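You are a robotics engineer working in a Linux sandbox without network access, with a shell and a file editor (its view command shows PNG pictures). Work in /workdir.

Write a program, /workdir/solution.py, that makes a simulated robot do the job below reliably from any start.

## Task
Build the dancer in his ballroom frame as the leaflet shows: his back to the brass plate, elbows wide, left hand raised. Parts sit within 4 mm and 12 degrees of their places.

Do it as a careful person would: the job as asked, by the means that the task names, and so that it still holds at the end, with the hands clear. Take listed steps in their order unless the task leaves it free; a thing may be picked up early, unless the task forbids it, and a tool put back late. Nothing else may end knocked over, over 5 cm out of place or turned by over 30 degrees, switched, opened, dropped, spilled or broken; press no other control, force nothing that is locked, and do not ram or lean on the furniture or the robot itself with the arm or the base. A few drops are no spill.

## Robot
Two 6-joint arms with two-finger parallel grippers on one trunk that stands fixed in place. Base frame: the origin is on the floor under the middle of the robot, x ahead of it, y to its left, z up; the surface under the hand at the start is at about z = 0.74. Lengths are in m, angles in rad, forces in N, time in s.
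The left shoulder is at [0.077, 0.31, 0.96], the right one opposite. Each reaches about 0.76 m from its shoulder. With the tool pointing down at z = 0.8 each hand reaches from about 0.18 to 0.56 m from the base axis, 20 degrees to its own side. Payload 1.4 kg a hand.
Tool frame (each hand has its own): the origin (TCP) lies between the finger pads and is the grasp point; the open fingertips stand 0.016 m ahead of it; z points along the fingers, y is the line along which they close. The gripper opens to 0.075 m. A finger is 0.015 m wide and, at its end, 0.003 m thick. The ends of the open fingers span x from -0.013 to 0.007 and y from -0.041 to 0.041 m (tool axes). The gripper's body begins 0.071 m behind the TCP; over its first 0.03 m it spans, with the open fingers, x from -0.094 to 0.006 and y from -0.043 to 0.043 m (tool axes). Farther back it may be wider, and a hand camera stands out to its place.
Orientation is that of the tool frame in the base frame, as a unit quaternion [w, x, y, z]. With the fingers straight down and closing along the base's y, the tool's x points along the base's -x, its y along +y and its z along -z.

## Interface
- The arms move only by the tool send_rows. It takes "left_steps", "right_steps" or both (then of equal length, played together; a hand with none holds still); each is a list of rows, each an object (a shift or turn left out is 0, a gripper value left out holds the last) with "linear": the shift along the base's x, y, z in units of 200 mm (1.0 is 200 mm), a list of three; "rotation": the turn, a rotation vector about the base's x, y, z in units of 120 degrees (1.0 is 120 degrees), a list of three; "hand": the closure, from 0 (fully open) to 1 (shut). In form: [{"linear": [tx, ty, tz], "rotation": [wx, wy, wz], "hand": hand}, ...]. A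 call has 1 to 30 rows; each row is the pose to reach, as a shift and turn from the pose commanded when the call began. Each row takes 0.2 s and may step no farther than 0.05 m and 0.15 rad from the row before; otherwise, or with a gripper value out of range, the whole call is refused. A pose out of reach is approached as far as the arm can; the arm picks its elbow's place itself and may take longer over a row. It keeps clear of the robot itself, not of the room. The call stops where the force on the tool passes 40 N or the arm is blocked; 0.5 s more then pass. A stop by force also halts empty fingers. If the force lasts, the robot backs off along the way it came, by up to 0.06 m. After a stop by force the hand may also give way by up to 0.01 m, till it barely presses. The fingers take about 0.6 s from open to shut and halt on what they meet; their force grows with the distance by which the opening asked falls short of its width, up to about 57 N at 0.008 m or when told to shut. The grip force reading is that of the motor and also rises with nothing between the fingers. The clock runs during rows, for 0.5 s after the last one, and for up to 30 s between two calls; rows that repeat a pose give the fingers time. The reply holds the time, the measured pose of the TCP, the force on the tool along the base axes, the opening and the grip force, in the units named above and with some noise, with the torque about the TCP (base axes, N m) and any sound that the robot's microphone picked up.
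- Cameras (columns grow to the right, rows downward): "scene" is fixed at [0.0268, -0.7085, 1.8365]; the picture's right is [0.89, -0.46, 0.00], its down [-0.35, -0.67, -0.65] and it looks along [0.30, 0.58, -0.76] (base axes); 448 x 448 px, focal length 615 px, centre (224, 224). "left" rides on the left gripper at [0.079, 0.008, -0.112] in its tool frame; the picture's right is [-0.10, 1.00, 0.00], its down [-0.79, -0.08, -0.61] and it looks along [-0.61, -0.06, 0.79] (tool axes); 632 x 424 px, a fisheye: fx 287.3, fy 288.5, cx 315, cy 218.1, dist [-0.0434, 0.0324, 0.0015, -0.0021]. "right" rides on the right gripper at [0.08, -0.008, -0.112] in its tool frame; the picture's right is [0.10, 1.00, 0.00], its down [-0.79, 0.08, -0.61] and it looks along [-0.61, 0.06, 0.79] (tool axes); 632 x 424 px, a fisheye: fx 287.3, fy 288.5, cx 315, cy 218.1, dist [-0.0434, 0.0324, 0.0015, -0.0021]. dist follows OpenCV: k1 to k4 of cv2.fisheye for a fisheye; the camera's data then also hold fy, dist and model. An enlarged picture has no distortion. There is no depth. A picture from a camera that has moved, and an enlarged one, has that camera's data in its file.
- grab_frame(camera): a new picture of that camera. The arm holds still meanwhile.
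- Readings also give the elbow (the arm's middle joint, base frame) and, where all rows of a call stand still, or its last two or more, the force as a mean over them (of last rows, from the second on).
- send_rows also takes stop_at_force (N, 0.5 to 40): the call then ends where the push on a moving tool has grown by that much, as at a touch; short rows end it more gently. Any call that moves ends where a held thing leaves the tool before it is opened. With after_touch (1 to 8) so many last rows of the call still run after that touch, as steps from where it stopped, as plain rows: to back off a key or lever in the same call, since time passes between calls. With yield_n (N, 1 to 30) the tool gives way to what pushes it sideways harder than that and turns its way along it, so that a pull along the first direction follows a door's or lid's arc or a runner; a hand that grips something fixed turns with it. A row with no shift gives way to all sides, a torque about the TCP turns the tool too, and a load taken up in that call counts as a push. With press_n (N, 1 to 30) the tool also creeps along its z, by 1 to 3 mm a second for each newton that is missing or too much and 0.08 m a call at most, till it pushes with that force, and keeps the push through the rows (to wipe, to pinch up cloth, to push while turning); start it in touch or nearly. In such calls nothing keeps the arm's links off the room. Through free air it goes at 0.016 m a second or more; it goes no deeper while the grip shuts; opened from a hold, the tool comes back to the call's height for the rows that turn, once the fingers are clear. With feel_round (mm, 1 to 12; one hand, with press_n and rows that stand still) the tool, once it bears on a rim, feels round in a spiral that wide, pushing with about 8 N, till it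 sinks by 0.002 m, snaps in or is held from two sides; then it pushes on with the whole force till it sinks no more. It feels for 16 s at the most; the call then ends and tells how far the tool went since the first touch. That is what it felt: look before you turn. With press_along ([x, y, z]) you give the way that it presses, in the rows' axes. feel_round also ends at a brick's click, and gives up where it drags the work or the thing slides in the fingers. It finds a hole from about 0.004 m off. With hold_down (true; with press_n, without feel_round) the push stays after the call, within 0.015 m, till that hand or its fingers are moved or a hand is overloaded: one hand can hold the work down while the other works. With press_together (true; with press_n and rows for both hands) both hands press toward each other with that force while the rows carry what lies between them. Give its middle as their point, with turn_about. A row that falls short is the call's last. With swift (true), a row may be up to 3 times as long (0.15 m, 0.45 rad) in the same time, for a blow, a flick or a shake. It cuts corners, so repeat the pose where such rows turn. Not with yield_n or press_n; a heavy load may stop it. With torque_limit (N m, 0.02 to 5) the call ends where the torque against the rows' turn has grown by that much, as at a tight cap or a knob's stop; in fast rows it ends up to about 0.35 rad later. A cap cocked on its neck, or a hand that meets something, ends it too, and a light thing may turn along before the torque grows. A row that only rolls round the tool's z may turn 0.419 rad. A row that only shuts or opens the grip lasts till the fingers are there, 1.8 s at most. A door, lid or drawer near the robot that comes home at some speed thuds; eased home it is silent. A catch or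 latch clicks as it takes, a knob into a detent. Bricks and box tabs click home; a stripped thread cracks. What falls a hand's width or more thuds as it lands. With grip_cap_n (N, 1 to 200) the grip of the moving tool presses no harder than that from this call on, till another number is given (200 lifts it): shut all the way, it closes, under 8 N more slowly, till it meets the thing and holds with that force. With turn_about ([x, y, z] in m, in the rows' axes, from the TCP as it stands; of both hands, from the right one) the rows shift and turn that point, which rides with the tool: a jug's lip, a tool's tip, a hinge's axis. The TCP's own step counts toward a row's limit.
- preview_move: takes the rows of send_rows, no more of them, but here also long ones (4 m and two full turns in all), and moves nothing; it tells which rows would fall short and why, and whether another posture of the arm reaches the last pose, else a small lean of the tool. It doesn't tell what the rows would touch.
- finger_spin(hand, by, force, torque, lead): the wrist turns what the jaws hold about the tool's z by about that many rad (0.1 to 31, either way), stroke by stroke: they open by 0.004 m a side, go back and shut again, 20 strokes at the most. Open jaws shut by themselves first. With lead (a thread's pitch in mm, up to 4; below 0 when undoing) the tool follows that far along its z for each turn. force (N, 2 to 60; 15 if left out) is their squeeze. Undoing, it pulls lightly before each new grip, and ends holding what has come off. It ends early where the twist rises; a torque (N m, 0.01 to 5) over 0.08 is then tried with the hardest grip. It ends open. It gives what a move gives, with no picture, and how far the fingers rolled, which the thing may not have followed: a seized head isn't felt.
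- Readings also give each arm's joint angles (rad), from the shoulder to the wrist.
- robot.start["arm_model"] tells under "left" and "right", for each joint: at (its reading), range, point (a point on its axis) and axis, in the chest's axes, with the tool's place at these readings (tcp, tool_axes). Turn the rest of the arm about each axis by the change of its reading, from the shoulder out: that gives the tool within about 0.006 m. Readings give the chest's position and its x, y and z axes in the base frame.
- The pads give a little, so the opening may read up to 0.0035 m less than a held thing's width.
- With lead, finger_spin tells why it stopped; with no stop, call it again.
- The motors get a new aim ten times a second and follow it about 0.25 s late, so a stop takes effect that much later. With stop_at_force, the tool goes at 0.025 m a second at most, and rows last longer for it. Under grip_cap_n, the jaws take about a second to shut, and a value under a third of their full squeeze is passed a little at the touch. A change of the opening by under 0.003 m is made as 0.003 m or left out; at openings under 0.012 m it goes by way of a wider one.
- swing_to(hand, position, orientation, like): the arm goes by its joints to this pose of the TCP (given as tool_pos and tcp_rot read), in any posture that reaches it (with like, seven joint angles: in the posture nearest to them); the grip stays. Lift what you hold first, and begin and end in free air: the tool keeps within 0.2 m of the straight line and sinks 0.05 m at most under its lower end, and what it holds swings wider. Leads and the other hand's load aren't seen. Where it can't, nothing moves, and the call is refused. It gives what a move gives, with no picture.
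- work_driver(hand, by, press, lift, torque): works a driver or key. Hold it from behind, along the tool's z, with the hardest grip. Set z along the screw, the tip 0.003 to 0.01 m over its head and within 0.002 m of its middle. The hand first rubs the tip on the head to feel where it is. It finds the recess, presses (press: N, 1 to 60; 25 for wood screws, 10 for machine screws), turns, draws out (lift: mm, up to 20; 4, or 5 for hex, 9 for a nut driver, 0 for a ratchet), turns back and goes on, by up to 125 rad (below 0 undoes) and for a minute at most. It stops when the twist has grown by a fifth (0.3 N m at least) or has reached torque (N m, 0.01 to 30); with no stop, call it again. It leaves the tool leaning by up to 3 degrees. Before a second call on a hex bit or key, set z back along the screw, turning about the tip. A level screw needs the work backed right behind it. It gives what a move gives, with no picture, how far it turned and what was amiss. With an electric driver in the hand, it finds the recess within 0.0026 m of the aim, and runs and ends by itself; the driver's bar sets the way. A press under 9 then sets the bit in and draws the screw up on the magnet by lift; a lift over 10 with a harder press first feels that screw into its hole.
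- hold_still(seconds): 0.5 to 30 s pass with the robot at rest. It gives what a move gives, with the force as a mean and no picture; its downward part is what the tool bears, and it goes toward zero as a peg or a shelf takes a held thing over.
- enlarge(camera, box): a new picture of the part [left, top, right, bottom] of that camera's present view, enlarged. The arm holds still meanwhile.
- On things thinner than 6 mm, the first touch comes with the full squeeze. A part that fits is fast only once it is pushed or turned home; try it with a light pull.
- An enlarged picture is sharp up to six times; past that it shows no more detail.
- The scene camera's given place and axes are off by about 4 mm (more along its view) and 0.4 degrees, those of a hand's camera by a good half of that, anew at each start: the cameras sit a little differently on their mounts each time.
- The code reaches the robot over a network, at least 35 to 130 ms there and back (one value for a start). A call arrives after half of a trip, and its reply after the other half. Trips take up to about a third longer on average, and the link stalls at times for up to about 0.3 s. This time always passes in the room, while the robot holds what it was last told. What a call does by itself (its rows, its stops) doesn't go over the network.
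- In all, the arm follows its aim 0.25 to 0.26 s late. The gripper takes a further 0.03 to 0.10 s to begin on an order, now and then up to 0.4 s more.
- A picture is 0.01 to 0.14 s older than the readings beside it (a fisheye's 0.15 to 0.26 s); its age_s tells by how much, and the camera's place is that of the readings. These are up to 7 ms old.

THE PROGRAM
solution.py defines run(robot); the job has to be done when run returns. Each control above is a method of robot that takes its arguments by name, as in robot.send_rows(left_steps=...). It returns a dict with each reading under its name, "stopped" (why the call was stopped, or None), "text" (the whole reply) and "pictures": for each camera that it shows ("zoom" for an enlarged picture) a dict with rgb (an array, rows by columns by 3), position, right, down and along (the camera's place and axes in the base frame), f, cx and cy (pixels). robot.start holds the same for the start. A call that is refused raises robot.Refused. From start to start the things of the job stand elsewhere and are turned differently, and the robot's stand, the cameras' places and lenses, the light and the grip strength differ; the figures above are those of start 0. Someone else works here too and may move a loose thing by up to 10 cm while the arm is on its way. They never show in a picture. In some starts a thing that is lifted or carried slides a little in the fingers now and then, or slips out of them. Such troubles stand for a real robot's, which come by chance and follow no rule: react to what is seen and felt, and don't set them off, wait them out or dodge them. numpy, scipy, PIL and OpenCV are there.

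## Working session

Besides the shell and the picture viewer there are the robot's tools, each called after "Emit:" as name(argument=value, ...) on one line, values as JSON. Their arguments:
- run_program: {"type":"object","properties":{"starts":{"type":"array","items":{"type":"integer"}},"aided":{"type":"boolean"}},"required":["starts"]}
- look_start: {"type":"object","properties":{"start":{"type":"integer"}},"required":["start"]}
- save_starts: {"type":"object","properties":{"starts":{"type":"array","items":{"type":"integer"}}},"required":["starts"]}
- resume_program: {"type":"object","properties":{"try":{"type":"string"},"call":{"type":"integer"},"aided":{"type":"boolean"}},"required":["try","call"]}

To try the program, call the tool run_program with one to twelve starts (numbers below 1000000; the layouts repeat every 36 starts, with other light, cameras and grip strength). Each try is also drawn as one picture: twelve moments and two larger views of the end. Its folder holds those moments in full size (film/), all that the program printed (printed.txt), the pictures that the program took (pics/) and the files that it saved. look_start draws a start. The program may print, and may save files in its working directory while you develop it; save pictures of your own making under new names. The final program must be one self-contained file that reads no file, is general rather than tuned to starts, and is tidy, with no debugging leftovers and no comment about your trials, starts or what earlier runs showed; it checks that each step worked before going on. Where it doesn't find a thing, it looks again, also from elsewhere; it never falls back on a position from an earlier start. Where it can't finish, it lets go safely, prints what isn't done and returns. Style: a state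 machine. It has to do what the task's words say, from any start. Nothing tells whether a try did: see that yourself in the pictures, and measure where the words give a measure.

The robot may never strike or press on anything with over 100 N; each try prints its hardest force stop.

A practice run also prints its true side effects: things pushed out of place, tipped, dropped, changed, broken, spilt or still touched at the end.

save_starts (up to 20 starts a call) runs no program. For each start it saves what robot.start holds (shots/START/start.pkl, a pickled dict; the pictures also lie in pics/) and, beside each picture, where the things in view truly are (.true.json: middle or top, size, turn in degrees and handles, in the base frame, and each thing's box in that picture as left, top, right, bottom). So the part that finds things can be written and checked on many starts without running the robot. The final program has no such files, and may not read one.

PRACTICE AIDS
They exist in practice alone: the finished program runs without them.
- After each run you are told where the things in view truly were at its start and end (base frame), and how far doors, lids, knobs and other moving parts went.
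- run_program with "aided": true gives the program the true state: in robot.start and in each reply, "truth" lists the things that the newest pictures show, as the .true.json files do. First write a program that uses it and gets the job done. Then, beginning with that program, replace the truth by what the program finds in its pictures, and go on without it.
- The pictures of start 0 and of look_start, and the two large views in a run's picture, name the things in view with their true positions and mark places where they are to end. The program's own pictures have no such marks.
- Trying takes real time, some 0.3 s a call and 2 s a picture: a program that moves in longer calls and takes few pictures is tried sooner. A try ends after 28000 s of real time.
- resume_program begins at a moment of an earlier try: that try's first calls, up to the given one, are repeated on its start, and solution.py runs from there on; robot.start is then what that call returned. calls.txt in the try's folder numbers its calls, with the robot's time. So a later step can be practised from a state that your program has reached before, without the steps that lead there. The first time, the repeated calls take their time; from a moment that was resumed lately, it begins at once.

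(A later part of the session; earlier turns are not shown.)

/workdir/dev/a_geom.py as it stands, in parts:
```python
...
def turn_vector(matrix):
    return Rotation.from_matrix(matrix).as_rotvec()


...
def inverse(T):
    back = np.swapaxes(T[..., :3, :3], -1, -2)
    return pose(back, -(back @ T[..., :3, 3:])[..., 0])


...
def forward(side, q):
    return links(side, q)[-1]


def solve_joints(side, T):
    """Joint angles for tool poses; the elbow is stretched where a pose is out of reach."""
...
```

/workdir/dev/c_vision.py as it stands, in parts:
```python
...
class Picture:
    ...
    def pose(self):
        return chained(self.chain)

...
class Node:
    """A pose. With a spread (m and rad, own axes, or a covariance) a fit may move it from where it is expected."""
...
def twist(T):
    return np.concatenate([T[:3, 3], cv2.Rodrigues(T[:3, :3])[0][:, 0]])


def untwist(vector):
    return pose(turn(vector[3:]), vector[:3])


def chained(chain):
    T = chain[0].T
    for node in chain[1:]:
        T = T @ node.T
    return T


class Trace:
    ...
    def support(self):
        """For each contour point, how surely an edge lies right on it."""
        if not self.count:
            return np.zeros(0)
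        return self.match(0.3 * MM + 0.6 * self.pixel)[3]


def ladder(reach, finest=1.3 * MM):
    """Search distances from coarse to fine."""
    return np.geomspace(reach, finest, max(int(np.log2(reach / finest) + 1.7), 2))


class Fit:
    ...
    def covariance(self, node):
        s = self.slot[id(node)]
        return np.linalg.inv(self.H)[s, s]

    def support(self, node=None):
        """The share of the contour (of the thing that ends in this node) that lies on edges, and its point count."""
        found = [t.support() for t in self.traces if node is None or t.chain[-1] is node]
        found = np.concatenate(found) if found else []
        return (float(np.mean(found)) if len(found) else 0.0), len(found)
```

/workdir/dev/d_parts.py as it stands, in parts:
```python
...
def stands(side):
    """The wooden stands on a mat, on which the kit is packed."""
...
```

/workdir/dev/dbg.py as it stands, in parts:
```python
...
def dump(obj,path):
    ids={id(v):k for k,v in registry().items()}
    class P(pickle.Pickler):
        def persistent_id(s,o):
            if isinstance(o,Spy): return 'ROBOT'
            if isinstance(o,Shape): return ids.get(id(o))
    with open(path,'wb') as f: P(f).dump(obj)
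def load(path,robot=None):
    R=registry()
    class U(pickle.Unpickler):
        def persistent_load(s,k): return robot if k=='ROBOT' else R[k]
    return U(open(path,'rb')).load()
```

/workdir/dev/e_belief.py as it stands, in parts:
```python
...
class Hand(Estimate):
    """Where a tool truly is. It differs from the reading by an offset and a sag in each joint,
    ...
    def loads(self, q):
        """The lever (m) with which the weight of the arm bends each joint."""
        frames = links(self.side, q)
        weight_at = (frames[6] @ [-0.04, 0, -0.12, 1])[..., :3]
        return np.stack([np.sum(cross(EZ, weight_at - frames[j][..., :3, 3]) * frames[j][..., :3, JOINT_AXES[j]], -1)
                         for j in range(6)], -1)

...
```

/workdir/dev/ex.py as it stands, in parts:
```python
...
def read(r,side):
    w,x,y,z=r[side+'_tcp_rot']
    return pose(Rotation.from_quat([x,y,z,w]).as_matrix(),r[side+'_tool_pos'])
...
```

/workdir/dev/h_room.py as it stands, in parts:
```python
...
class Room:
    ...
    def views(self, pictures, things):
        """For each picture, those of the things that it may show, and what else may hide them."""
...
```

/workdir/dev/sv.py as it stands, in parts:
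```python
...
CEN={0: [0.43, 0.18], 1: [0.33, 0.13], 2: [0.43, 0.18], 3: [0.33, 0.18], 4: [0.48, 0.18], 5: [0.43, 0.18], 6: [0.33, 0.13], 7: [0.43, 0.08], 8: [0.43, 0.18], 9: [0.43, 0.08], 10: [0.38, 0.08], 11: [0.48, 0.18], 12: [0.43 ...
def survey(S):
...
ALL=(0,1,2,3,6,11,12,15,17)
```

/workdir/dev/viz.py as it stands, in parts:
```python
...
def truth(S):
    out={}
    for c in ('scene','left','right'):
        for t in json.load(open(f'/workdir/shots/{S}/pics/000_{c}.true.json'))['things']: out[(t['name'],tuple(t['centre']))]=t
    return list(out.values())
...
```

View /workdir/pics/f1.png

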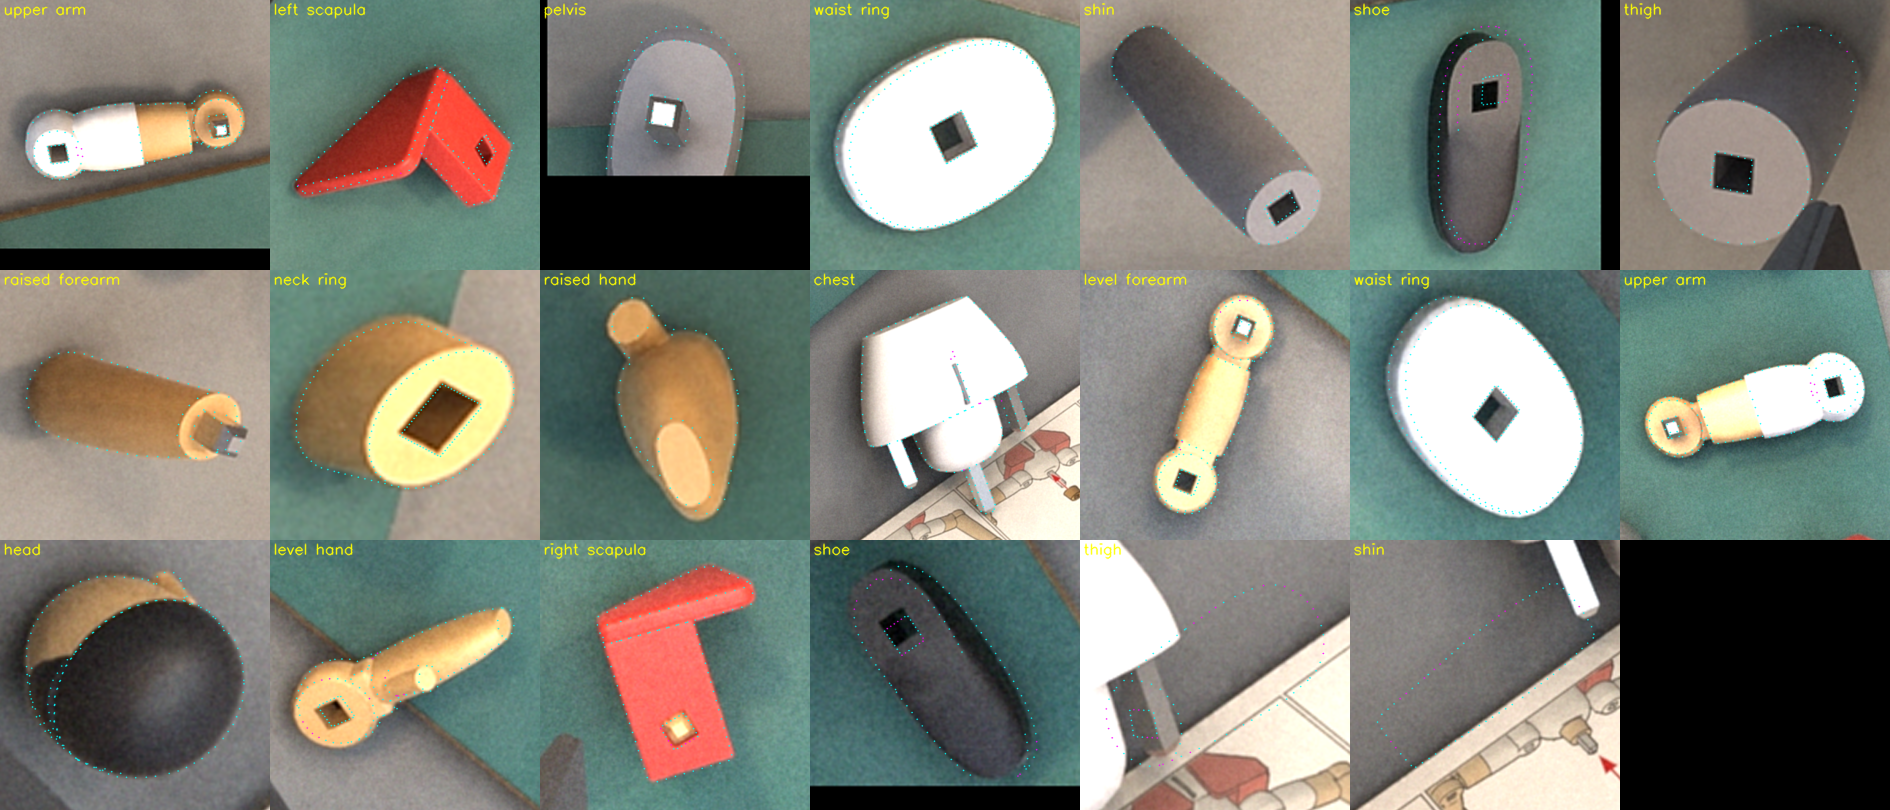

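```bash
cd /workdir/dev; python -c "
from sv import *
for S in ALL:
    R,store=dbg.load(f'/workdir/runs/012_start{S}/survey.pkl');print(S,twist(R.table.T)*1000,CEN[S])
"
```

```text
0 [419.13 181.8  740.02   0.04   0.2   17.19] [0.43, 0.18]
1 [318.6  122.6  740.02   0.09   0.1  -48.2 ] [0.33, 0.13]
2 [425.48 169.99 740.02   0.05   0.18 -17.34] [0.43, 0.18]
3 [327.93 184.25 740.01   0.09   0.13  23.36] [0.33, 0.18]
6 [330.71 128.32 740.02   0.1    0.23 -21.94] [0.33, 0.13]
11 [475.14 170.46 740.     0.1    0.12 -26.49] [0.48, 0.18]
12 [425.05 187.68 740.02  -0.04   0.16  19.72] [0.43, 0.18]
15 [370.04 180.4  740.03   0.04   0.21   7.74] [0.38, 0.18]
17 [327.24 186.33 740.     0.09   0.13  25.74] [0.33, 0.18]
```

```bash
cd /workdir/dev; cat > t2.py <<'E'
import os
os.environ['OMP_NUM_THREADS']=os.environ['OPENBLAS_NUM_THREADS']='1'
from sv import *
out={}
for S in ALL:
    R,store=survey(S);rows=[]
    for p,h,j in store:
        if j is not None: continue
        n=Node(p.pose,[.01,.03]);old=p.chain;p.chain=[n]
        f=Fit(R.views([p],R.mats+R.stands),ladder(.008),400)
        arm=R.arms[h=='right']
        rows.append((h,solve_joints(h,p.read@inverse(arm.camera)),inverse(R.table.T)@n.T,f.covariance(n),arm.camera,f.support(),twist(inverse(chained(old))@n.T)))
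    out[S]=rows
    print(S,np.array([r[5][0] for r in rows]).round(2));print(np.sqrt(np.mean([r[6]**2 for r in rows],0))*1000,np.median([np.sqrt(np.diag(r[3])) for r in rows],0)*1000)
pickle.dump(out,open('cam.pkl','wb'))
E
python t2.py
cat > t3.py <<'E'
from sv import *
from scipy.optimize import least_squares
D=pickle.load(open('cam.pkl','rb'))
def model(opts,S,show=False):
    rows=[r for r in D[S] if r[5][0]>.6];res=[]
    for side in ('left','right'):
        rr=[r for r in rows if r[0]==side];q=np.array([r[1] for r in rr]);C=np.array([r[2] for r in rr]);cam=rr[0][4]
        W=[np.linalg.cholesky(np.linalg.inv(r[3]*2+np.diag(np.repeat([.0003,.001],3)**2))).T for r in rr]
        H=Hand(side);L=H.loads(q);d=np.sign(np.diff(q,axis=0,prepend=q[:1]));tab=pose(position=(*CEN[S],.74))
        sp=np.array([.02,.03,.03,.06,.06,.06]+[.08]*6+[.006]*6+[.01 if 'base' in opts else 1e-6]*3+[.02 if 'base' in opts else 1e-6]*3+[.01 if 'dir' in opts else 1e-6]*6+[.01 if 'sign' in opts else 1e-6]*6+[.02 if 'gain' in opts else 1e-6]*6)
        def f(z,raw=False):
            x=z*sp;qq=q+x[:6]+x[6:12]*L+x[24:30]*d+x[30:36]*np.tanh(L/.01)+x[36:42]*q
            B=pose(position=BASE[side]);T=B@untwist(x[18:24])@inverse(B)@forward(side,qq)@untwist(x[12:18])@cam
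            e=np.array([twist(inverse(tab@c)@t) for c,t in zip(C,T)])
            if raw: return e
            return np.concatenate([np.concatenate([w@v for w,v in zip(W,e)]),z])
        s=least_squares(f,np.zeros(42));res.append((2*s.cost/len(rr)/6,np.sqrt((f(s.x,True)**2).mean(0))*1000))
        if show: print(S,side,(s.x*sp*1000).round(0).astype(int).reshape(7,6).tolist())
    return res
for opts in ((),('base',),('dir',),('sign',),('gain',),('base','dir','sign','gain')):
    r=[x for S in ALL for x in model(opts,S,len(opts)>1)]
    print(opts,np.array([x[0] for x in r]).round(1),np.mean([x[1] for x in r],0))
E
python t3.py
```

```text
0 [0.64 0.7  0.66 0.65 0.69 0.68 0.71 0.76 0.72 0.7  0.69 0.71 0.79 0.73 0.7  0.68 0.67 0.66 0.74 0.67 0.71 0.67 0.76 0.75 0.82 0.77]
[1.98 1.83 1.41 5.15 5.68 3.17] [1.41 1.48 0.91 3.76 3.87 2.38]
1 [0.67 0.69 0.64 0.77 0.77 0.79 0.61 0.8  0.8  0.78 0.78 0.81 0.79 0.7  0.66 0.76 0.65 0.68 0.73 0.76 0.63 0.74 0.75 0.64 0.71 0.76]
[2.28 3.48 2.1  9.7  5.57 4.19] [1.1  1.46 0.79 3.87 3.48 2.05]
2 [0.7  0.69 0.74 0.71 0.74 0.76 0.79 0.8  0.78 0.79 0.81 0.78 0.77 0.75 0.69 0.67 0.65 0.74 0.8  0.75 0.73 0.74 0.71 0.7  0.74 0.64]
[1.06 1.43 1.05 4.41 2.46 1.77] [0.96 1.27 0.66 3.46 2.85 1.4 ]
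3 [0.59 0.51 0.62 0.75 0.78 0.61 0.7  0.71 0.71 0.7  0.68 0.76 0.74 0.55 0.53 0.7  0.72 0.39 0.65 0.75 0.84 0.45 0.58 0.71 0.76 0.74]
[ 2.19  5.51  3.78  8.47  8.76 10.17] [1.35 1.64 1.09 4.26 4.18 2.32]
6 [0.66 0.68 0.65 0.66 0.65 0.65 0.7  0.82 0.67 0.73 0.69 0.75 0.71 0.7  0.7  0.75 0.72 0.78 0.68 0.71 0.75 0.72 0.78 0.67 0.71]
[1.57 1.4  1.54 3.65 5.07 2.1 ] [1.37 1.36 0.84 3.55 4.04 2.  ]
11 [0.72 0.73 0.76 0.75 0.74 0.77 0.78 0.72 0.68 0.76 0.78 0.76 0.77 0.78 0.78 0.76 0.81 0.69 0.81 0.82 0.81 0.84 0.81 0.72 0.82 0.8 ]
[1.14 1.13 0.84 3.11 3.02 1.59] [1.49 1.53 0.79 3.77 3.52 1.94]
12 [0.68 0.67 0.69 0.76 0.67 0.71 0.68 0.65 0.67 0.68 0.73 0.66 0.66 0.7  0.67 0.73 0.81 0.77 0.74 0.72 0.75 0.74 0.86 0.68 0.73 0.74]
[2.25 1.94 0.93 4.62 5.53 2.97] [1.43 1.41 0.64 3.52 3.82 2.01]
15 [0.71 0.73 0.73 0.77 0.81 0.72 0.84 0.79 0.7  0.79 0.78 0.86 0.8  0.68 0.75 0.74 0.73 0.75 0.73 0.73 0.74 0.74 0.74 0.75 0.77 0.76]
[1.4  1.46 1.63 4.67 3.91 2.18] [1.43 1.33 0.95 3.42 4.02 2.48]
17 [0.7  0.64 0.73 0.73 0.78 0.66 0.72 0.76 0.78 0.7  0.81 0.76 0.71 0.7  0.67 0.7  0.71 0.67 0.69 0.68 0.72 0.64 0.72 0.68 0.71 0.66]
[2.12 1.66 1.67 3.99 5.51 2.3 ] [1.1  1.44 0.71 3.38 2.97 1.83]
() [13.8  4.8 10.7 67.6  3.6 11.8 11.3  4.2  4.5 12.4  3.2 18.1  8.7  2.4 16.7  4.9  9.6  9.1] [3.28 3.6  2.75 8.69 8.29 5.46]
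('base',) [0.9 1.2 6.8 2.8 1.  0.8 4.2 0.8 1.4 0.9 1.2 1.8 2.3 1.  1.  0.5 1.3 0.9] [1.69 2.16 1.35 5.31 4.8  4.5 ]
('dir',) [ 6.4  1.9  7.5 45.9  1.9  4.9  9.3  3.7  4.1  8.2  2.5 12.5  5.5  2.  10.1  3.6  4.1  6.9] [3.27 3.57 2.48 8.81 8.28 6.  ]
('sign',) [12.5  4.6 10.2 64.1  3.2 11.2 11.1  4.1  4.3 12.1  3.  17.5  8.4  2.2 15.2  4.8  9.4  8.7] [3.26 3.5  2.76 8.55 8.27 5.4 ]
('gain',) [ 6.3  3.   9.  48.1  2.4  4.7  9.1  2.3  4.2 10.2  2.5  9.4  5.1  1.6  7.8  3.5  6.1  8.2] [3.32 3.42 2.28 8.63 8.45 7.27]
0 left [[1, 4, -4, 34, -23, 11], [0, 33, 25, 31, 15, 4], [1, 0, 1, -3, -4, 0], [8, 2, -3, 6, -27, 1], [-2, -2, -1, 0, -1, 0], [0, 0, 0, 3, 2, 6], [0, 6, 4, 3, -3, 0]]
0 right [[1, -12, 13, -17, -3, -64], [0, 23, 4, 114, -13, -1], [1, -1, -1, 5, 0, -1], [1, 4, -3, -2, -17, 1], [-3, -1, 0, -1, -1, 0], [0, -1, 1, 2, 4, -1], [3, 8, 2, 8, -1, -1]]
1 left [[4, 0, 14, -6, 7, -25], [0, 0, -29, 80, 51, 28], [3, 1, -5, 4, 1, 0], [2, -4, -3, -6, -8, 4], [-6, 2, -1, 0, 0, 4], [0, 0, 2, 0, 8, 43], [5, 11, 4, -2, 23, -6]]
1 right [[13, -3, 10, 54, -10, -20], [0, -18, -19, 3, -28, 4], [3, 1, 0, 9, 1, 0], [31, -8, -3, -3, -1, 13], [-3, 0, 0, 0, -2, -1], [0, 0, 1, 3, 3, 6], [2, 12, -6, -11, 0, 0]]
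2 left [[5, 6, -10, 10, -32, -5], [0, 9, 16, 36, -1, 4], [-1, -2, 1, 5, -3, 0], [0, 2, -4, 1, -20, 5], [-3, 0, 1, 0, -1, -1], [0, 1, -1, 3, 3, 6], [0, 3, 0, -1, 0, 0]]
2 right [[2, 3, 4, 42, -6, -14], [0, -8, 21, 16, 0, 2], [0, 0, -3, 0, -1, 0], [12, 2, -5, 1, -19, 2], [-2, -2, -1, 0, 0, 0], [0, 0, 0, 2, 7, 4], [-1, 12, -1, -1, 6, -1]]
3 left [[1, 20, 2, 36, -3, 66], [0, -21, -22, 11, 34, -7], [-2, 2, -1, 7, -1, 1], [2, 2, -5, -12, -31, 1], [-2, -3, -1, 0, 1, -1], [0, 2, 0, 3, 4, -10], [0, 14, 5, -6, 7, -3]]
3 right [[-23, -4, 1, -5, 17, -28], [0, 40, 10, 10, 8, -1], [-1, 2, 5, 2, -2, 0], [-12, 2, -2, -6, -23, -23], [-1, 0, 0, 0, 3, -1], [0, 0, 0, 4, 3, -2], [8, 3, 4, 4, -12, 1]]
6 left [[-4, 7, -10, -16, 40, 2], [0, 13, 17, -3, -11, -3], [1, 1, -4, -2, 0, 0], [-9, -3, -4, -1, -20, -4], [-4, 1, 1, 0, 0, -1], [0, 1, -1, 2, 5, -4], [1, 0, -6, -7, -1, 0]]
6 right [[-3, 9, -3, 15, 26, 86], [0, 16, 21, 62, 12, 1], [2, -1, 2, 3, -1, 1], [6, -6, -2, 1, -21, -3], [-3, 0, 0, -1, -1, -1], [0, 1, 0, 3, 3, 1], [2, 4, 2, 3, 1, 1]]
11 left [[-5, 5, -7, -11, 40, 59], [0, 2, 24, 72, -6, 6], [3, -1, -4, 4, 3, 1], [-2, -4, -3, -1, -18, -5], [-3, -1, 0, 0, -1, 0], [0, 1, -1, 2, 5, 9], [0, 10, 3, 1, 2, 0]]
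11 right [[2, -3, 27, 40, -17, 13], [0, -39, 5, 92, -3, -4], [-2, 0, -1, -1, -2, 0], [20, 2, -1, -4, -5, 2], [-2, -3, 0, -1, -1, -2], [0, 0, 3, 3, 3, -5], [2, 22, -4, 8, 5, -3]]
12 left [[2, 10, -19, 25, 8, -37], [0, 16, 40, 46, 0, 9], [-2, 0, 1, -2, 6, 0], [4, -1, -5, 0, -26, 2], [-3, -2, 0, 0, -2, -2], [0, 1, -2, 3, 0, 14], [0, 7, 3, 1, -8, 1]]
12 right [[2, -5, -3, -44, -4, -3], [0, 9, 21, 33, -1, 8], [-2, 2, 2, -2, 1, 0], [-6, -2, -2, 2, -10, 1], [-2, 1, 1, 0, -1, -1], [0, -1, 0, 2, 3, 13], [5, 2, -4, -2, 2, 2]]
15 left [[3, 7, -2, 24, -34, 12], [0, 26, 19, -10, -9, 2], [-3, 2, 1, 0, -5, 0], [8, 2, -2, -1, -17, 3], [-3, -1, 0, 0, -1, -1], [0, 1, 0, 5, 2, 3], [0, -1, 0, 4, 1, 1]]
15 right [[2, 0, 9, 6, -9, 35], [0, 4, 14, 66, -3, -1], [0, -1, -2, 2, -1, 0], [4, -2, -3, 1, -16, 2], [-2, -1, 0, 0, 0, -1], [0, 0, 1, 2, 4, -2], [2, 6, 0, 3, 0, -1]]
17 left [[2, -2, 6, 21, -6, 69], [0, 4, 5, 35, -2, 4], [-1, 1, 1, 1, 4, 1], [6, -2, -2, -4, -7, 2], [-4, -1, 0, 0, -2, -1], [0, 0, 1, 3, 1, 7], [2, 4, 0, 1, 6, 1]]
17 right [[7, -3, 2, -52, -44, 23], [0, 18, -4, -2, -8, 0], [0, 0, -1, 3, 0, 0], [-13, 2, -2, 1, -13, 7], [-3, 1, 1, 0, 0, 0], [0, 0, 0, 2, 2, 0], [-2, 0, -3, -2, -1, 0]]
('base', 'dir', 'sign', 'gain') [0.3 0.5 3.7 1.9 0.2 0.2 3.5 0.5 0.3 0.2 0.3 0.8 0.9 0.5 0.2 0.1 0.4 0.4] [1.56 2.01 1.16 5.13 4.17 3.2 ]
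```

```bash
cd /workdir/dev; python -c "
from sv import *
for S in (1,3):
    for t in truth(S): print(S,t['name'],t['centre'],t.get('size'),t['yaw'],t['tilt'])
"; ls ../runs/012_start1; cat ../runs/012_start1/log.txt | cut -c1-200
```

```text
1 figure plinth [0.325, 0.101, 0.822] [0.16, 0.125, 0.164] -121.0 0
1 toy shoe [0.221, 0.32, 0.755] [0.021, 0.051, 0.014] -90.0 0
1 toy shoe [0.208, -0.049, 0.755] [0.021, 0.051, 0.014] -91.0 0
1 pelvis block [0.422, 0.29, 0.785] [0.062, 0.037, 0.074] 79.0 0
1 chest block [0.528, -0.086, 0.764] [0.081, 0.041, 0.094] -107.0 81
1 waist ring [0.214, 0.399, 0.753] [0.049, 0.033, 0.011] 127.0 0
1 waist ring [0.205, -0.118, 0.753] [0.049, 0.033, 0.011] -91.0 0
1 left scapula [0.296, 0.364, 0.754] [0.034, 0.036, 0.038] -44.0 45
1 right scapula [0.343, -0.064, 0.775] [0.034, 0.036, 0.038] -91.0 0
1 upper arm [0.328, 0.264, 0.749] [0.076, 0.022, 0.018] 176.0 0
1 upper arm [0.274, -0.072, 0.757] [0.076, 0.022, 0.018] -91.0 0
1 raised forearm [0.32, 0.532, 0.769] [0.028, 0.019, 0.059] 171.0 0
1 level forearm [0.241, -0.269, 0.749] [0.067, 0.019, 0.018] 104.0 0
1 raised hand [0.422, 0.363, 0.766] [0.014, 0.026, 0.037] -17.0 0
1 level hand [0.369, -0.231, 0.758] [0.05, 0.019, 0.024] 74.0 38
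1 neck ring [0.287, 0.488, 0.753] [0.017, 0.017, 0.011] -32.0 0
3 figure plinth [0.338, 0.177, 0.822] [0.16, 0.125, 0.164] -12.0 0
3 toy shoe [0.204, 0.344, 0.755] [0.021, 0.051, 0.014] 73.0 0
3 toy shoe [0.197, 0.005, 0.755] [0.021, 0.051, 0.014] -115.0 0
3 pelvis block [0.492, 0.381, 0.782] [0.062, 0.037, 0.074] -143.0 15
3 chest block [0.44, -0.01, 0.795] [0.081, 0.041, 0.094] -88.0 0
3 waist ring [0.222, 0.439, 0.753] [0.049, 0.033, 0.011] -90.0 0
3 waist ring [0.223, -0.069, 0.753] [0.049, 0.033, 0.011] -88.0 0
3 left scapula [0.23, 0.246, 0.746] [0.034, 0.036, 0.038] 163.0 45
3 right scapula [0.357, -0.006, 0.775] [0.034, 0.036, 0.038] -88.0 0
3 upper arm [0.29, 0.391, 0.757] [0.076, 0.022, 0.018] 90.0 0
3 upper arm [0.288, -0.019, 0.757] [0.076, 0.022, 0.018] -88.0 0
3 raised forearm [0.351, 0.534, 0.777] [0.028, 0.019, 0.059] 176.0 0
3 level forearm [0.326, -0.208, 0.749] [0.067, 0.019, 0.018] -136.0 0
3 raised hand [0.383, 0.582, 0.758] [0.014, 0.026, 0.037] 29.0 0
3 level hand [0.177, -0.121, 0.747] [0.05, 0.019, 0.024] -97.0 90
3 neck ring [0.21, 0.586, 0.745] [0.017, 0.017, 0.011] -58.0 0
calls.txt
film
film.png
log.txt
pics
printed.txt
room.pkl
solution.py
survey.pkl
dict_values([0.6989217042575264, 0.7876295541201443]) dict_values([0.7024946771432596, 0.7862677421539122]) [314.12 130.3  740.  ]
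[7 t=0 real=15 cpu=2 mem=143] left 0 [0, 3, 4, 6] eye [0.15 0.22 1.12] corr [ -0.95  -2.35  -1.42 -10.85  -9.55 -12.34] local [ 0.24 -0.06 -0.12 -1.75 -4.22 -3.89]
[12 t=0 real=26 cpu=2 mem=143] left 1 [1, 2, 5] eye [0.21 0.3  1.08] corr [ -1.96  -5.62   0.59  -4.64 -13.47   5.4 ] local [ 0.17 -0.35  0.52 -0.24 -9.09  3.66]
[16 t=0 real=32 cpu=2 mem=149] left 7 [6, 7] eye [0.38 0.3  1.09] corr [ 3.18  0.7  -1.18 -2.35  4.84 11.  ] local [ 0.98 -0.16  0.01 -3.6  -0.69  9.22]
[19 t=0 real=39 cpu=2 mem=156] left 8 [8] eye [0.39 0.49 1.09] corr [ 0.2  -1.67  0.26  1.09  5.87  7.47] local [ 0.39 -0.1   0.23 -3.24  2.45 10.95]
[23 t=0 real=49 cpu=2 mem=162] left 0 [0, 4] eye [0.39 0.33 1.04] corr [ -2.58  -0.73   0.85   9.16   6.66 -22.37] local [-0.48 -0.21  0.24  2.5   7.94 -7.65]
[28 t=0 real=59 cpu=3 mem=165] left 1 [1, 2, 5] eye [0.29 0.44 1.08] corr [-0.17 -0.83  1.6  -1.74 -1.59 14.78] local [-0.74  0.06  1.08 -1.15  3.73  7.6 ]
[31 t=0 real=66 cpu=3 mem=171] left 3 [3] eye [0.4  0.32 1.11] corr [-1.49 -1.2  -2.28 -4.49  5.96  0.88] local [-1.32  0.53 -0.52 -5.53  6.25  6.79]
[34 t=0 real=74 cpu=3 mem=174] left 7 [7] eye [0.45 0.5  1.08] corr [ 2.62 -1.23  0.73 -0.88  3.76 -2.1 ] local [ 0.35  0.33  0.32 -5.15  6.25  3.74]
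[38 t=0 real=84 cpu=3 mem=177] left 8 [5, 8] eye [0.54 0.34 1.05] corr [-1.77 -1.18 -0.46  7.27 -2.78  3.24] local [-0.71  0.29  0.11  0.4   1.35  3.79]
[42 t=0 real=94 cpu=3 mem=177] left 0 [0, 3] eye [0.32 0.15 1.08] corr [ -0.55  -0.72  -0.09   2.52 -10.64   0.51] local [-1.    0.58 -0.12  0.11 -6.72  3.33]
[47 t=0 real=105 cpu=3 mem=182] left 1 [1, 4, 7] eye [0.35 0.14 1.05] corr [ 1.15 -1.18  0.76  4.67 -1.39 -2.32] local [-0.29  0.74  0.58  2.72 -4.99  2.67]
[50 t=0 real=115 cpu=3 mem=186] left 2 [2] eye [0.13 0.62 1.06] corr [ -1.13  -1.45   1.54  -5.77   5.05 -10.31] local [-1.48  0.06  0.85 -3.62  1.86 -5.83]
[-15.35   0.38  16.3  -14.34   3.54 -22.28  13.68 -15.22  56.73 -62.79  14.53  -1.2    2.39  -4.58   2.23   1.14  -0.33  -1.48   0.06   0.85  -3.62   1.86  -5.83] [-0.63 -2.45 -1.73  0.73 -2.71  0.09]
[55 t=0 real=128 cpu=4 mem=189] right 0 [0, 1] eye [0.21 0.03 1.1 ] corr [-3.69 -2.23 -3.09  4.29  6.31  0.07] local [-0.29 -0.01 -0.81  2.33  0.96 -1.75]
[59 t=0 real=135 cpu=4 mem=192] right 2 [2, 5] eye [ 0.22 -0.28  1.1 ] corr [  4.63  -0.92   2.29 -14.02  -9.43  13.61] local [-0.08  1.06  0.04 -3.85 -3.23  1.2 ]
[63 t=0 real=143 cpu=4 mem=196] right 3 [3, 4] eye [ 0.27 -0.09  1.06] corr [ 2.12 -2.6  -0.33  9.73 -3.45  4.76] local [ 0.68 -0.09 -0.24  3.88 -2.29  1.63]
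[66 t=0 real=149 cpu=4 mem=199] right 6 [6] eye [ 0.36 -0.11  1.09] corr [-0.06  3.63 -1.66 -2.36 -0.85 -5.47] local [ 0.66  0.43 -0.34  4.87  0.48 -0.03]
[69 t=0 real=154 cpu=4 mem=202] right 7 [7] eye [ 0.36 -0.21  1.09] corr [-0.67  0.55 -0.65  0.97 -0.49 -0.81] local [ 0.69  0.37 -0.38  4.37  1.13 -0.54]
[72 t=0 real=160 cpu=4 mem=202] right 8 [8] eye [ 0.33 -0.23  1.05] corr [ 0.51  0.13  0.69  0.42 -3.53  3.61] local [0.76 0.18 0.06 1.31 0.77 2.11]
[75 t=0 real=167 cpu=5 mem=205] right 0 [0] eye [ 0.28 -0.13  1.04] corr [ 5.88 -2.33 -2.3  -0.25 -0.51  6.76] local [ 2.12 -0.39 -1.26 -2.1   0.98  2.74]
[80 t=0 real=175 cpu=5 mem=209] right 1 [1, 3, 4] eye [ 0.25 -0.26  1.06] corr [ 0.66  1.7   0.62  3.55 -1.97 -1.98] local [ 1.46  0.7  -0.15 -0.24  0.91 -0.21]
[85 t=0 real=183 cpu=5 mem=212] right 2 [1, 2, 5] eye [ 0.32 -0.41  1.05] corr [ 0.84  0.94  0.21  4.61 -7.64  0.21] local [ 0.96  0.69 -0.01  0.51 -2.61 -1.1 ]
[89 t=0 real=191 cpu=5 mem=216] right 6 [3, 6] eye [0.49 0.02 1.11] corr [-0.41  4.71 -2.49  3.79 -4.86  1.45] local [ 0.37  2.03 -1.16  0.91 -4.64  1.58]
[94 t=0 real=199 cpu=5 mem=219] right 7 [4, 5, 7] eye [0.42 0.02 1.11] corr [-0.63  2.68  1.17  0.42 -0.19 -1.21] local [-0.22  1.94 -0.39 -1.85 -2.05 -0.43]
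[97 t=0 real=208 cpu=6 mem=223] right 8 [8] eye [ 0.51 -0.17  1.07] corr [ 1.56  0.9   1.08  6.34 -3.43  2.79] local [ 0.46  1.09 -0.14  0.96 -2.29  0.87]
[-26.25 -29.74  17.26  20.2  -13.58 -22.83  47.09  64.97  76.05   9.93   4.28  -1.58  -1.58  -1.51   2.61   1.23  -0.61   0.46   1.09  -0.14   0.96  -2.29   0.87] [ 3.03 -1.76 -1.99  1.72 -3.13 -3.24]
```

```bash
cd /workdir/dev; cat > t3.py <<'E'
from sv import *
from scipy.optimize import least_squares
D=pickle.load(open('cam.pkl','rb'))
def model(opts,S,show=False):
    rows=[r for r in D[S] if r[5][0]>.6];arms=[]
    for side in ('left','right'):
        rr=[r for r in rows if r[0]==side];q=np.array([r[1] for r in rr]);C=np.array([r[2] for r in rr]);cam=rr[0][4]
        W=[np.linalg.cholesky(np.linalg.inv(r[3]+np.diag(np.repeat([.0003,.001],3)**2))).T for r in rr]
        H=Hand(side);L=H.loads(q);d=np.sign(np.diff(q,axis=0,prepend=q[:1]));arms.append((side,q,C,cam,W,L,d))
    o=lambda k,v,n:[v if k in opts else 1e-6]*n
    sp=np.array([.012,.02,.02,.05,.05,.05]+[.06]*6+[.004]*6+o('bpos',.005,3)+o('brot',.02,3)+o('dir',.005,6)+o('sign',.01,6)+o('gain',.01,6))
    ts=np.array([.02,.02]+o('tz',.005,1)+o('ttilt',.02,2)+[.05])
    def f(zz,raw=False):
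        tab=pose(position=(*CEN[S],.74))@untwist(zz[-6:]*ts);out=[];E=[]
        for k,(side,q,C,cam,W,L,d) in enumerate(arms):
            x=zz[42*k:42*k+42]*sp;qq=q+x[:6]+x[6:12]*L+x[24:30]*d+x[30:36]*np.tanh(L/.01)+x[36:42]*q
            B=pose(position=BASE[side]);T=B@untwist(x[18:24])@inverse(B)@forward(side,qq)@untwist(x[12:18])@cam
            M=inverse(tab@C)@T;e=np.hstack([M[:,:3,3],turn_vector(M[:,:3,:3])]);E.append(e);out+=[w@v for w,v in zip(W,e)]
        return np.concatenate(E) if raw else np.concatenate(out+[zz])
    s=least_squares(f,np.zeros(90))
    if show:
        print(S,'table',(s.x[-6:]*ts*1000).round(0))
        for k in (0,1): print('    ',(s.x[42*k:42*k+42]*sp*1000).round(0).astype(int).reshape(7,6).tolist())
    return 2*s.cost,np.sqrt((f(s.x,True)**2).mean(0))*1000
for opts in ((),('tz',),('tz','ttilt'),('tz','ttilt','dir'),('tz','ttilt','sign'),('tz','ttilt','gain'),('tz','ttilt','brot'),('tz','ttilt','bpos'),('tz','ttilt','dir','sign')):
    r=[model(opts,S,len(opts)>3) for S in ALL]
    print(opts,np.array([x[0] for x in r]).round(0),np.mean([x[1] for x in r],0))
E
python t3.py
```

```text
() [ 592. 1422.  494.  969.  627.  628.  653.  528.  571.] [2.61 3.02 1.99 8.12 7.65 4.9 ]
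('tz',) [ 557. 1361.  442.  961.  608.  625.  613.  436.  565.] [2.53 2.92 1.87 7.78 7.46 4.87]
('tz', 'ttilt') [ 270. 1296.  200.  559.  272.  452.  465.  211.  443.] [1.8  2.35 1.41 5.67 4.89 4.56]
('tz', 'ttilt', 'dir') [ 162. 1029.   80.  506.  130.  319.  303.  120.  218.] [1.77 2.25 1.33 5.58 4.73 3.74]
('tz', 'ttilt', 'sign') [ 212. 1192.  149.  538.  241.  424.  419.  188.  360.] [1.8  2.31 1.39 5.63 4.84 4.32]
('tz', 'ttilt', 'gain') [ 222. 1171.  130.  524.  189.  335.  403.  184.  273.] [1.78 2.35 1.35 5.71 4.82 4.26]
('tz', 'ttilt', 'brot') [ 257. 1250.  194.  532.  259.  404.  403.  206.  328.] [1.81 2.31 1.42 5.56 4.96 4.63]
('tz', 'ttilt', 'bpos') [ 257. 1204.  197.  551.  255.  384.  446.  167.  287.] [1.72 2.3  1.4  5.59 4.85 4.51]
0 table [-12.   1.  -5.  -4.  22.  15.]
     [[14, -4, 1, 35, -22, 9], [0, 46, 19, -4, 1, 3], [1, -1, 1, -3, -4, 0], [0, 0, 0, 0, 0, 0], [-2, -2, -1, 0, -1, 0], [0, -1, 0, 3, 2, 7], [0, 0, 0, 0, 0, 0]]
     [[18, -1, 4, 0, -4, -66], [0, 33, -13, 76, 15, 1], [2, 0, -1, 4, 0, 0], [0, 0, 0, 0, 0, 0], [-2, 0, 0, -1, -1, -1], [0, 0, 1, 2, 5, 2], [0, 0, 0, 0, 0, 0]]
1 table [-12.  -5.   5.   5.   5. -47.]
     [[-33, 0, -2, 11, 8, -16], [0, 14, -38, 57, -195, 15], [2, 1, -5, 5, 0, 0], [0, 0, 0, 0, 0, 0], [-4, 3, 0, 0, 0, 3], [0, 0, 0, -1, 1, 42], [0, 0, 0, 0, 0, 0]]
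     [[-24, -22, 11, 35, -9, -24], [0, 43, 15, 79, -46, 3], [3, 1, -2, 10, 0, 0], [0, 0, 0, 0, 0, 0], [-2, 0, -1, 0, -1, -2], [0, -5, 3, 1, 3, 9], [0, 0, 0, 0, 0, 0]]
2 table [ -7. -10.  -2.  -1.  20. -20.]
     [[-10, 3, -9, 13, -32, -5], [0, 23, 5, 42, -1, 3], [-1, -2, 1, 5, -3, 0], [0, 0, 0, 0, 0, 0], [-3, 0, 1, 1, -1, -1], [0, 1, -2, 3, 3, 7], [0, 0, 0, 0, 0, 0]]
     [[-17, -7, 12, 44, -6, -15], [0, 41, -23, 42, -31, 1], [0, 0, -3, 1, -1, 0], [0, 0, 0, 0, 0, 0], [-2, -1, -1, 0, 0, -1], [0, -2, 3, 2, 5, 3], [0, 0, 0, 0, 0, 0]]
3 table [-5.  8. -4. 10. 32. 29.]
     [[31, 11, 5, 30, -5, 62], [0, 21, -44, -6, -53, -6], [-2, 3, 0, 7, 0, 0], [0, 0, 0, 0, 0, 0], [-2, -2, 1, -1, 1, -1], [0, 3, 1, 4, 2, -16], [0, 0, 0, 0, 0, 0]]
     [[-13, 24, -4, -7, 16, -24], [0, 9, 8, 38, 43, 1], [-2, 3, 4, 0, -1, 0], [0, 0, 0, 0, 0, 0], [-1, -1, -1, 0, 2, 0], [0, 6, -1, 2, 4, 4], [0, 0, 0, 0, 0, 0]]
6 table [ -0.  -2.  -1.   0.  21. -25.]
     [[-29, 1, -5, -27, 40, 4], [0, 42, -3, 17, -13, -1], [1, 2, -5, -2, 0, 0], [0, 0, 0, 0, 0, 0], [-3, 1, 1, 0, 1, -1], [0, 0, -1, 2, 5, -3], [0, 0, 0, 0, 0, 0]]
     [[-31, 5, 7, 22, 24, 86], [0, 29, -30, 42, 4, 0], [3, -2, 1, 2, 0, 1], [0, 0, 0, 0, 0, 0], [-3, 0, 0, -1, 0, 0], [0, 1, 2, 4, 2, 2], [0, 0, 0, 0, 0, 0]]
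11 table [ -6. -10.  -3.   4.  14. -31.]
     [[-44, -6, 7, -8, 40, 56], [0, 32, -33, 65, -65, 2], [3, -1, -5, 3, 4, 0], [0, 0, 0, 0, 0, 0], [-2, -1, 0, -1, -1, 0], [0, -2, 2, 2, 4, 6], [0, 0, 0, 0, 0, 0]]
     [[-23, -4, 24, 56, -11, 12], [0, 28, -56, 116, 57, -3], [-3, 0, 1, -1, -3, 0], [0, 0, 0, 0, 0, 0], [-2, -2, -1, 0, -1, -2], [0, -1, 6, 1, 2, -5], [0, 0, 0, 0, 0, 0]]
12 table [-6.  8. -1. -3. 16. 19.]
     [[25, 5, -11, 25, 6, -35], [0, 25, 13, 30, -27, 9], [-1, 0, 0, -3, 3, 0], [0, 0, 0, 0, 0, 0], [-3, -1, 0, 0, -2, -2], [0, 1, -3, 3, 1, 24], [0, 0, 0, 0, 0, 0]]
     [[23, 3, -10, -35, -2, -2], [0, 12, -7, 56, -20, 3], [-2, 1, 1, -3, 1, 0], [0, 0, 0, 0, 0, 0], [-1, 2, 1, 0, 0, 0], [0, 1, -2, 2, 4, 7], [0, 0, 0, 0, 0, 0]]
15 table [-11.   1.   2.   0.  16.   5.]
     [[15, 8, -17, 50, -35, 15], [0, 20, 9, -8, -24, 0], [-3, 2, 1, 0, -5, 0], [0, 0, 0, 0, 0, 0], [-3, -1, 0, 0, 0, -2], [0, 2, -4, 3, 2, 0], [0, 0, 0, 0, 0, 0]]
     [[7, -11, 9, 20, -10, 32], [0, 34, -1, 81, -32, -2], [-1, -2, -4, 2, 0, 0], [0, 0, 0, 0, 0, 0], [-1, 0, 0, 0, 0, -1], [0, -3, 2, 0, 2, -6], [0, 0, 0, 0, 0, 0]]
17 table [-5.  9.  0.  1. 10. 32.]
     [[32, -3, 8, 22, -7, 67], [0, 16, -4, 6, -33, 3], [-1, 1, 0, 1, 5, 0], [0, 0, 0, 0, 0, 0], [-2, -1, -1, -1, -1, -1], [0, -1, 2, 3, 4, 7], [0, 0, 0, 0, 0, 0]]
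     [[49, -8, -1, -50, -41, 24], [0, 33, -15, -36, 2, 1], [0, 0, 0, 3, 0, 0], [0, 0, 0, 0, 0, 0], [-4, 1, 2, 1, -1, -1], [0, -2, 0, 4, 3, 2], [0, 0, 0, 0, 0, 0]]
('tz', 'ttilt', 'dir', 'sign') [124. 936.  51. 485. 100. 304. 267. 105. 181.] [1.75 2.21 1.3  5.55 4.65 3.51]
```

```bash
cd /workdir/dev; cat > t2.py <<'E'
import os
os.environ['OMP_NUM_THREADS']=os.environ['OPENBLAS_NUM_THREADS']='1'
from sv import *
out={}
for S in ALL:
    R,store=survey(S);rows=[]
    for p,h,j in store:
        if j is not None: continue
        arm=R.arms[h=='right'];old=p.pose
        for m in (0,1):
            n=Node(old,[.015,.04]);p.chain=[n]
            f=Fit(R.views([p],[R.mats[m],R.stands[m]]),ladder(.02),400)
            if f.support()[1]>120 and f.support()[0]>.68:
                rows.append((h,solve_joints(h,p.read@inverse(arm.camera)),inverse(R.table.T)@n.T,f.covariance(n),arm.camera,f.support(),m,id(p)))
    out[S]=rows
    print(S,len(rows),np.mean([r[5][0] for r in rows]).round(2))
    for a,b in zip(rows,rows[1:]):
        if a[7]==b[7]: print('    ',twist(a[2]@inverse(b[2]))*1000,a[5][1],b[5][1])
pickle.dump(out,open('cam.pkl','wb'))
E
python t2.py
```

```text
0 22 0.73
     [-0.48 -0.27  0.44  2.7   5.94 -1.9 ] 452 400
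1 33 0.75
     [ -2.85   1.46  -3.65  -5.72   4.19 -32.23] 428 338
     [-4.51  5.3  -3.43  2.69 16.41 -5.14] 357 364
     [ -8.46   3.03  -3.05  -2.12  -2.05 -20.02] 481 428
     [ -9.42   6.42   0.75   2.71   6.3  -16.68] 330 154
     [-11.09   4.16  -3.66 -18.61 -13.75 -22.56] 348 355
     [ -7.49   6.01  -1.08   3.63  10.37 -17.36] 455 380
     [ -8.88   4.57  -0.34   6.64   9.99 -21.6 ] 353 413
2 29 0.76
     [ 1.62 -0.48 -1.65 -1.05 -1.22 -5.08] 433 450
     [ 1.33  0.26 -0.26  0.14  0.12 -8.95] 502 218
     [-0.17  0.73 -2.52 -0.84 -1.49 -5.73] 361 338
3 31 0.74
     [-7.88 15.95 -5.2   5.5   8.88 49.25] 277 496
     [-11.06  11.11  -1.71  -1.51   7.06  42.21] 339 177
     [-7.02 10.77 -0.44 -0.05  5.27 32.26] 183 166
     [-4.86 13.54  6.51  2.52 21.87 32.29] 216 227
     [-10.28  11.96  -1.89  -4.01   3.47  42.23] 480 305
     [-11.4   10.68  -1.1   -3.38   5.44  43.77] 468 471
6 21 0.73
     [ 0.47  0.98  2.94 -9.91 -3.22 -0.64] 345 219
11 33 0.77
     [ 2.14 -0.41  0.08 -1.61 -1.94 -4.56] 447 501
     [-1.49 -0.97 -0.08  0.17 -0.59 -6.08] 500 388
     [ 0.37  2.13  1.21 -0.92  2.27 -1.82] 423 295
     [ 2.02 -2.63 -1.4  -4.53 -2.98 -2.33] 411 327
     [-1.08  1.04 -0.46  2.66  3.07 -7.04] 448 396
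     [-1.18  1.64 -0.28  3.07 -0.48 -7.62] 387 441
     [-0.46 -0.07 -0.23 -1.16  3.05 -4.6 ] 488 448
12 26 0.74
     [-6.13  8.57  9.06 15.22  4.09 -0.73] 419 218
     [ -7.04  -1.23  -2.29 -26.41 -24.63  11.04] 212 158
     [-3.83  1.36 -3.55  2.87  7.71  6.13] 168 426
15 30 0.76
     [ 0.77  3.88 -4.46 -1.24  2.64 -3.9 ] 381 378
     [ 0.62 -0.39 -0.49 -2.07 -0.87  0.29] 443 414
     [ -1.82   0.55  -3.45 -15.37 -20.87  -0.82] 335 246
     [ 0.18  0.87 -0.81  2.14  4.53 -0.34] 455 350
     [ 0.14  1.52 -2.77 -2.52  5.34 -1.51] 203 347
17 27 0.75
     [-0.74  0.41  0.22 -2.18  1.95  0.82] 292 123
     [ 0.69  0.34 -0.65  1.75 -1.2   0.94] 384 396
     [ -2.02   0.64  -3.7  -23.13 -22.85  -5.22] 313 264
```

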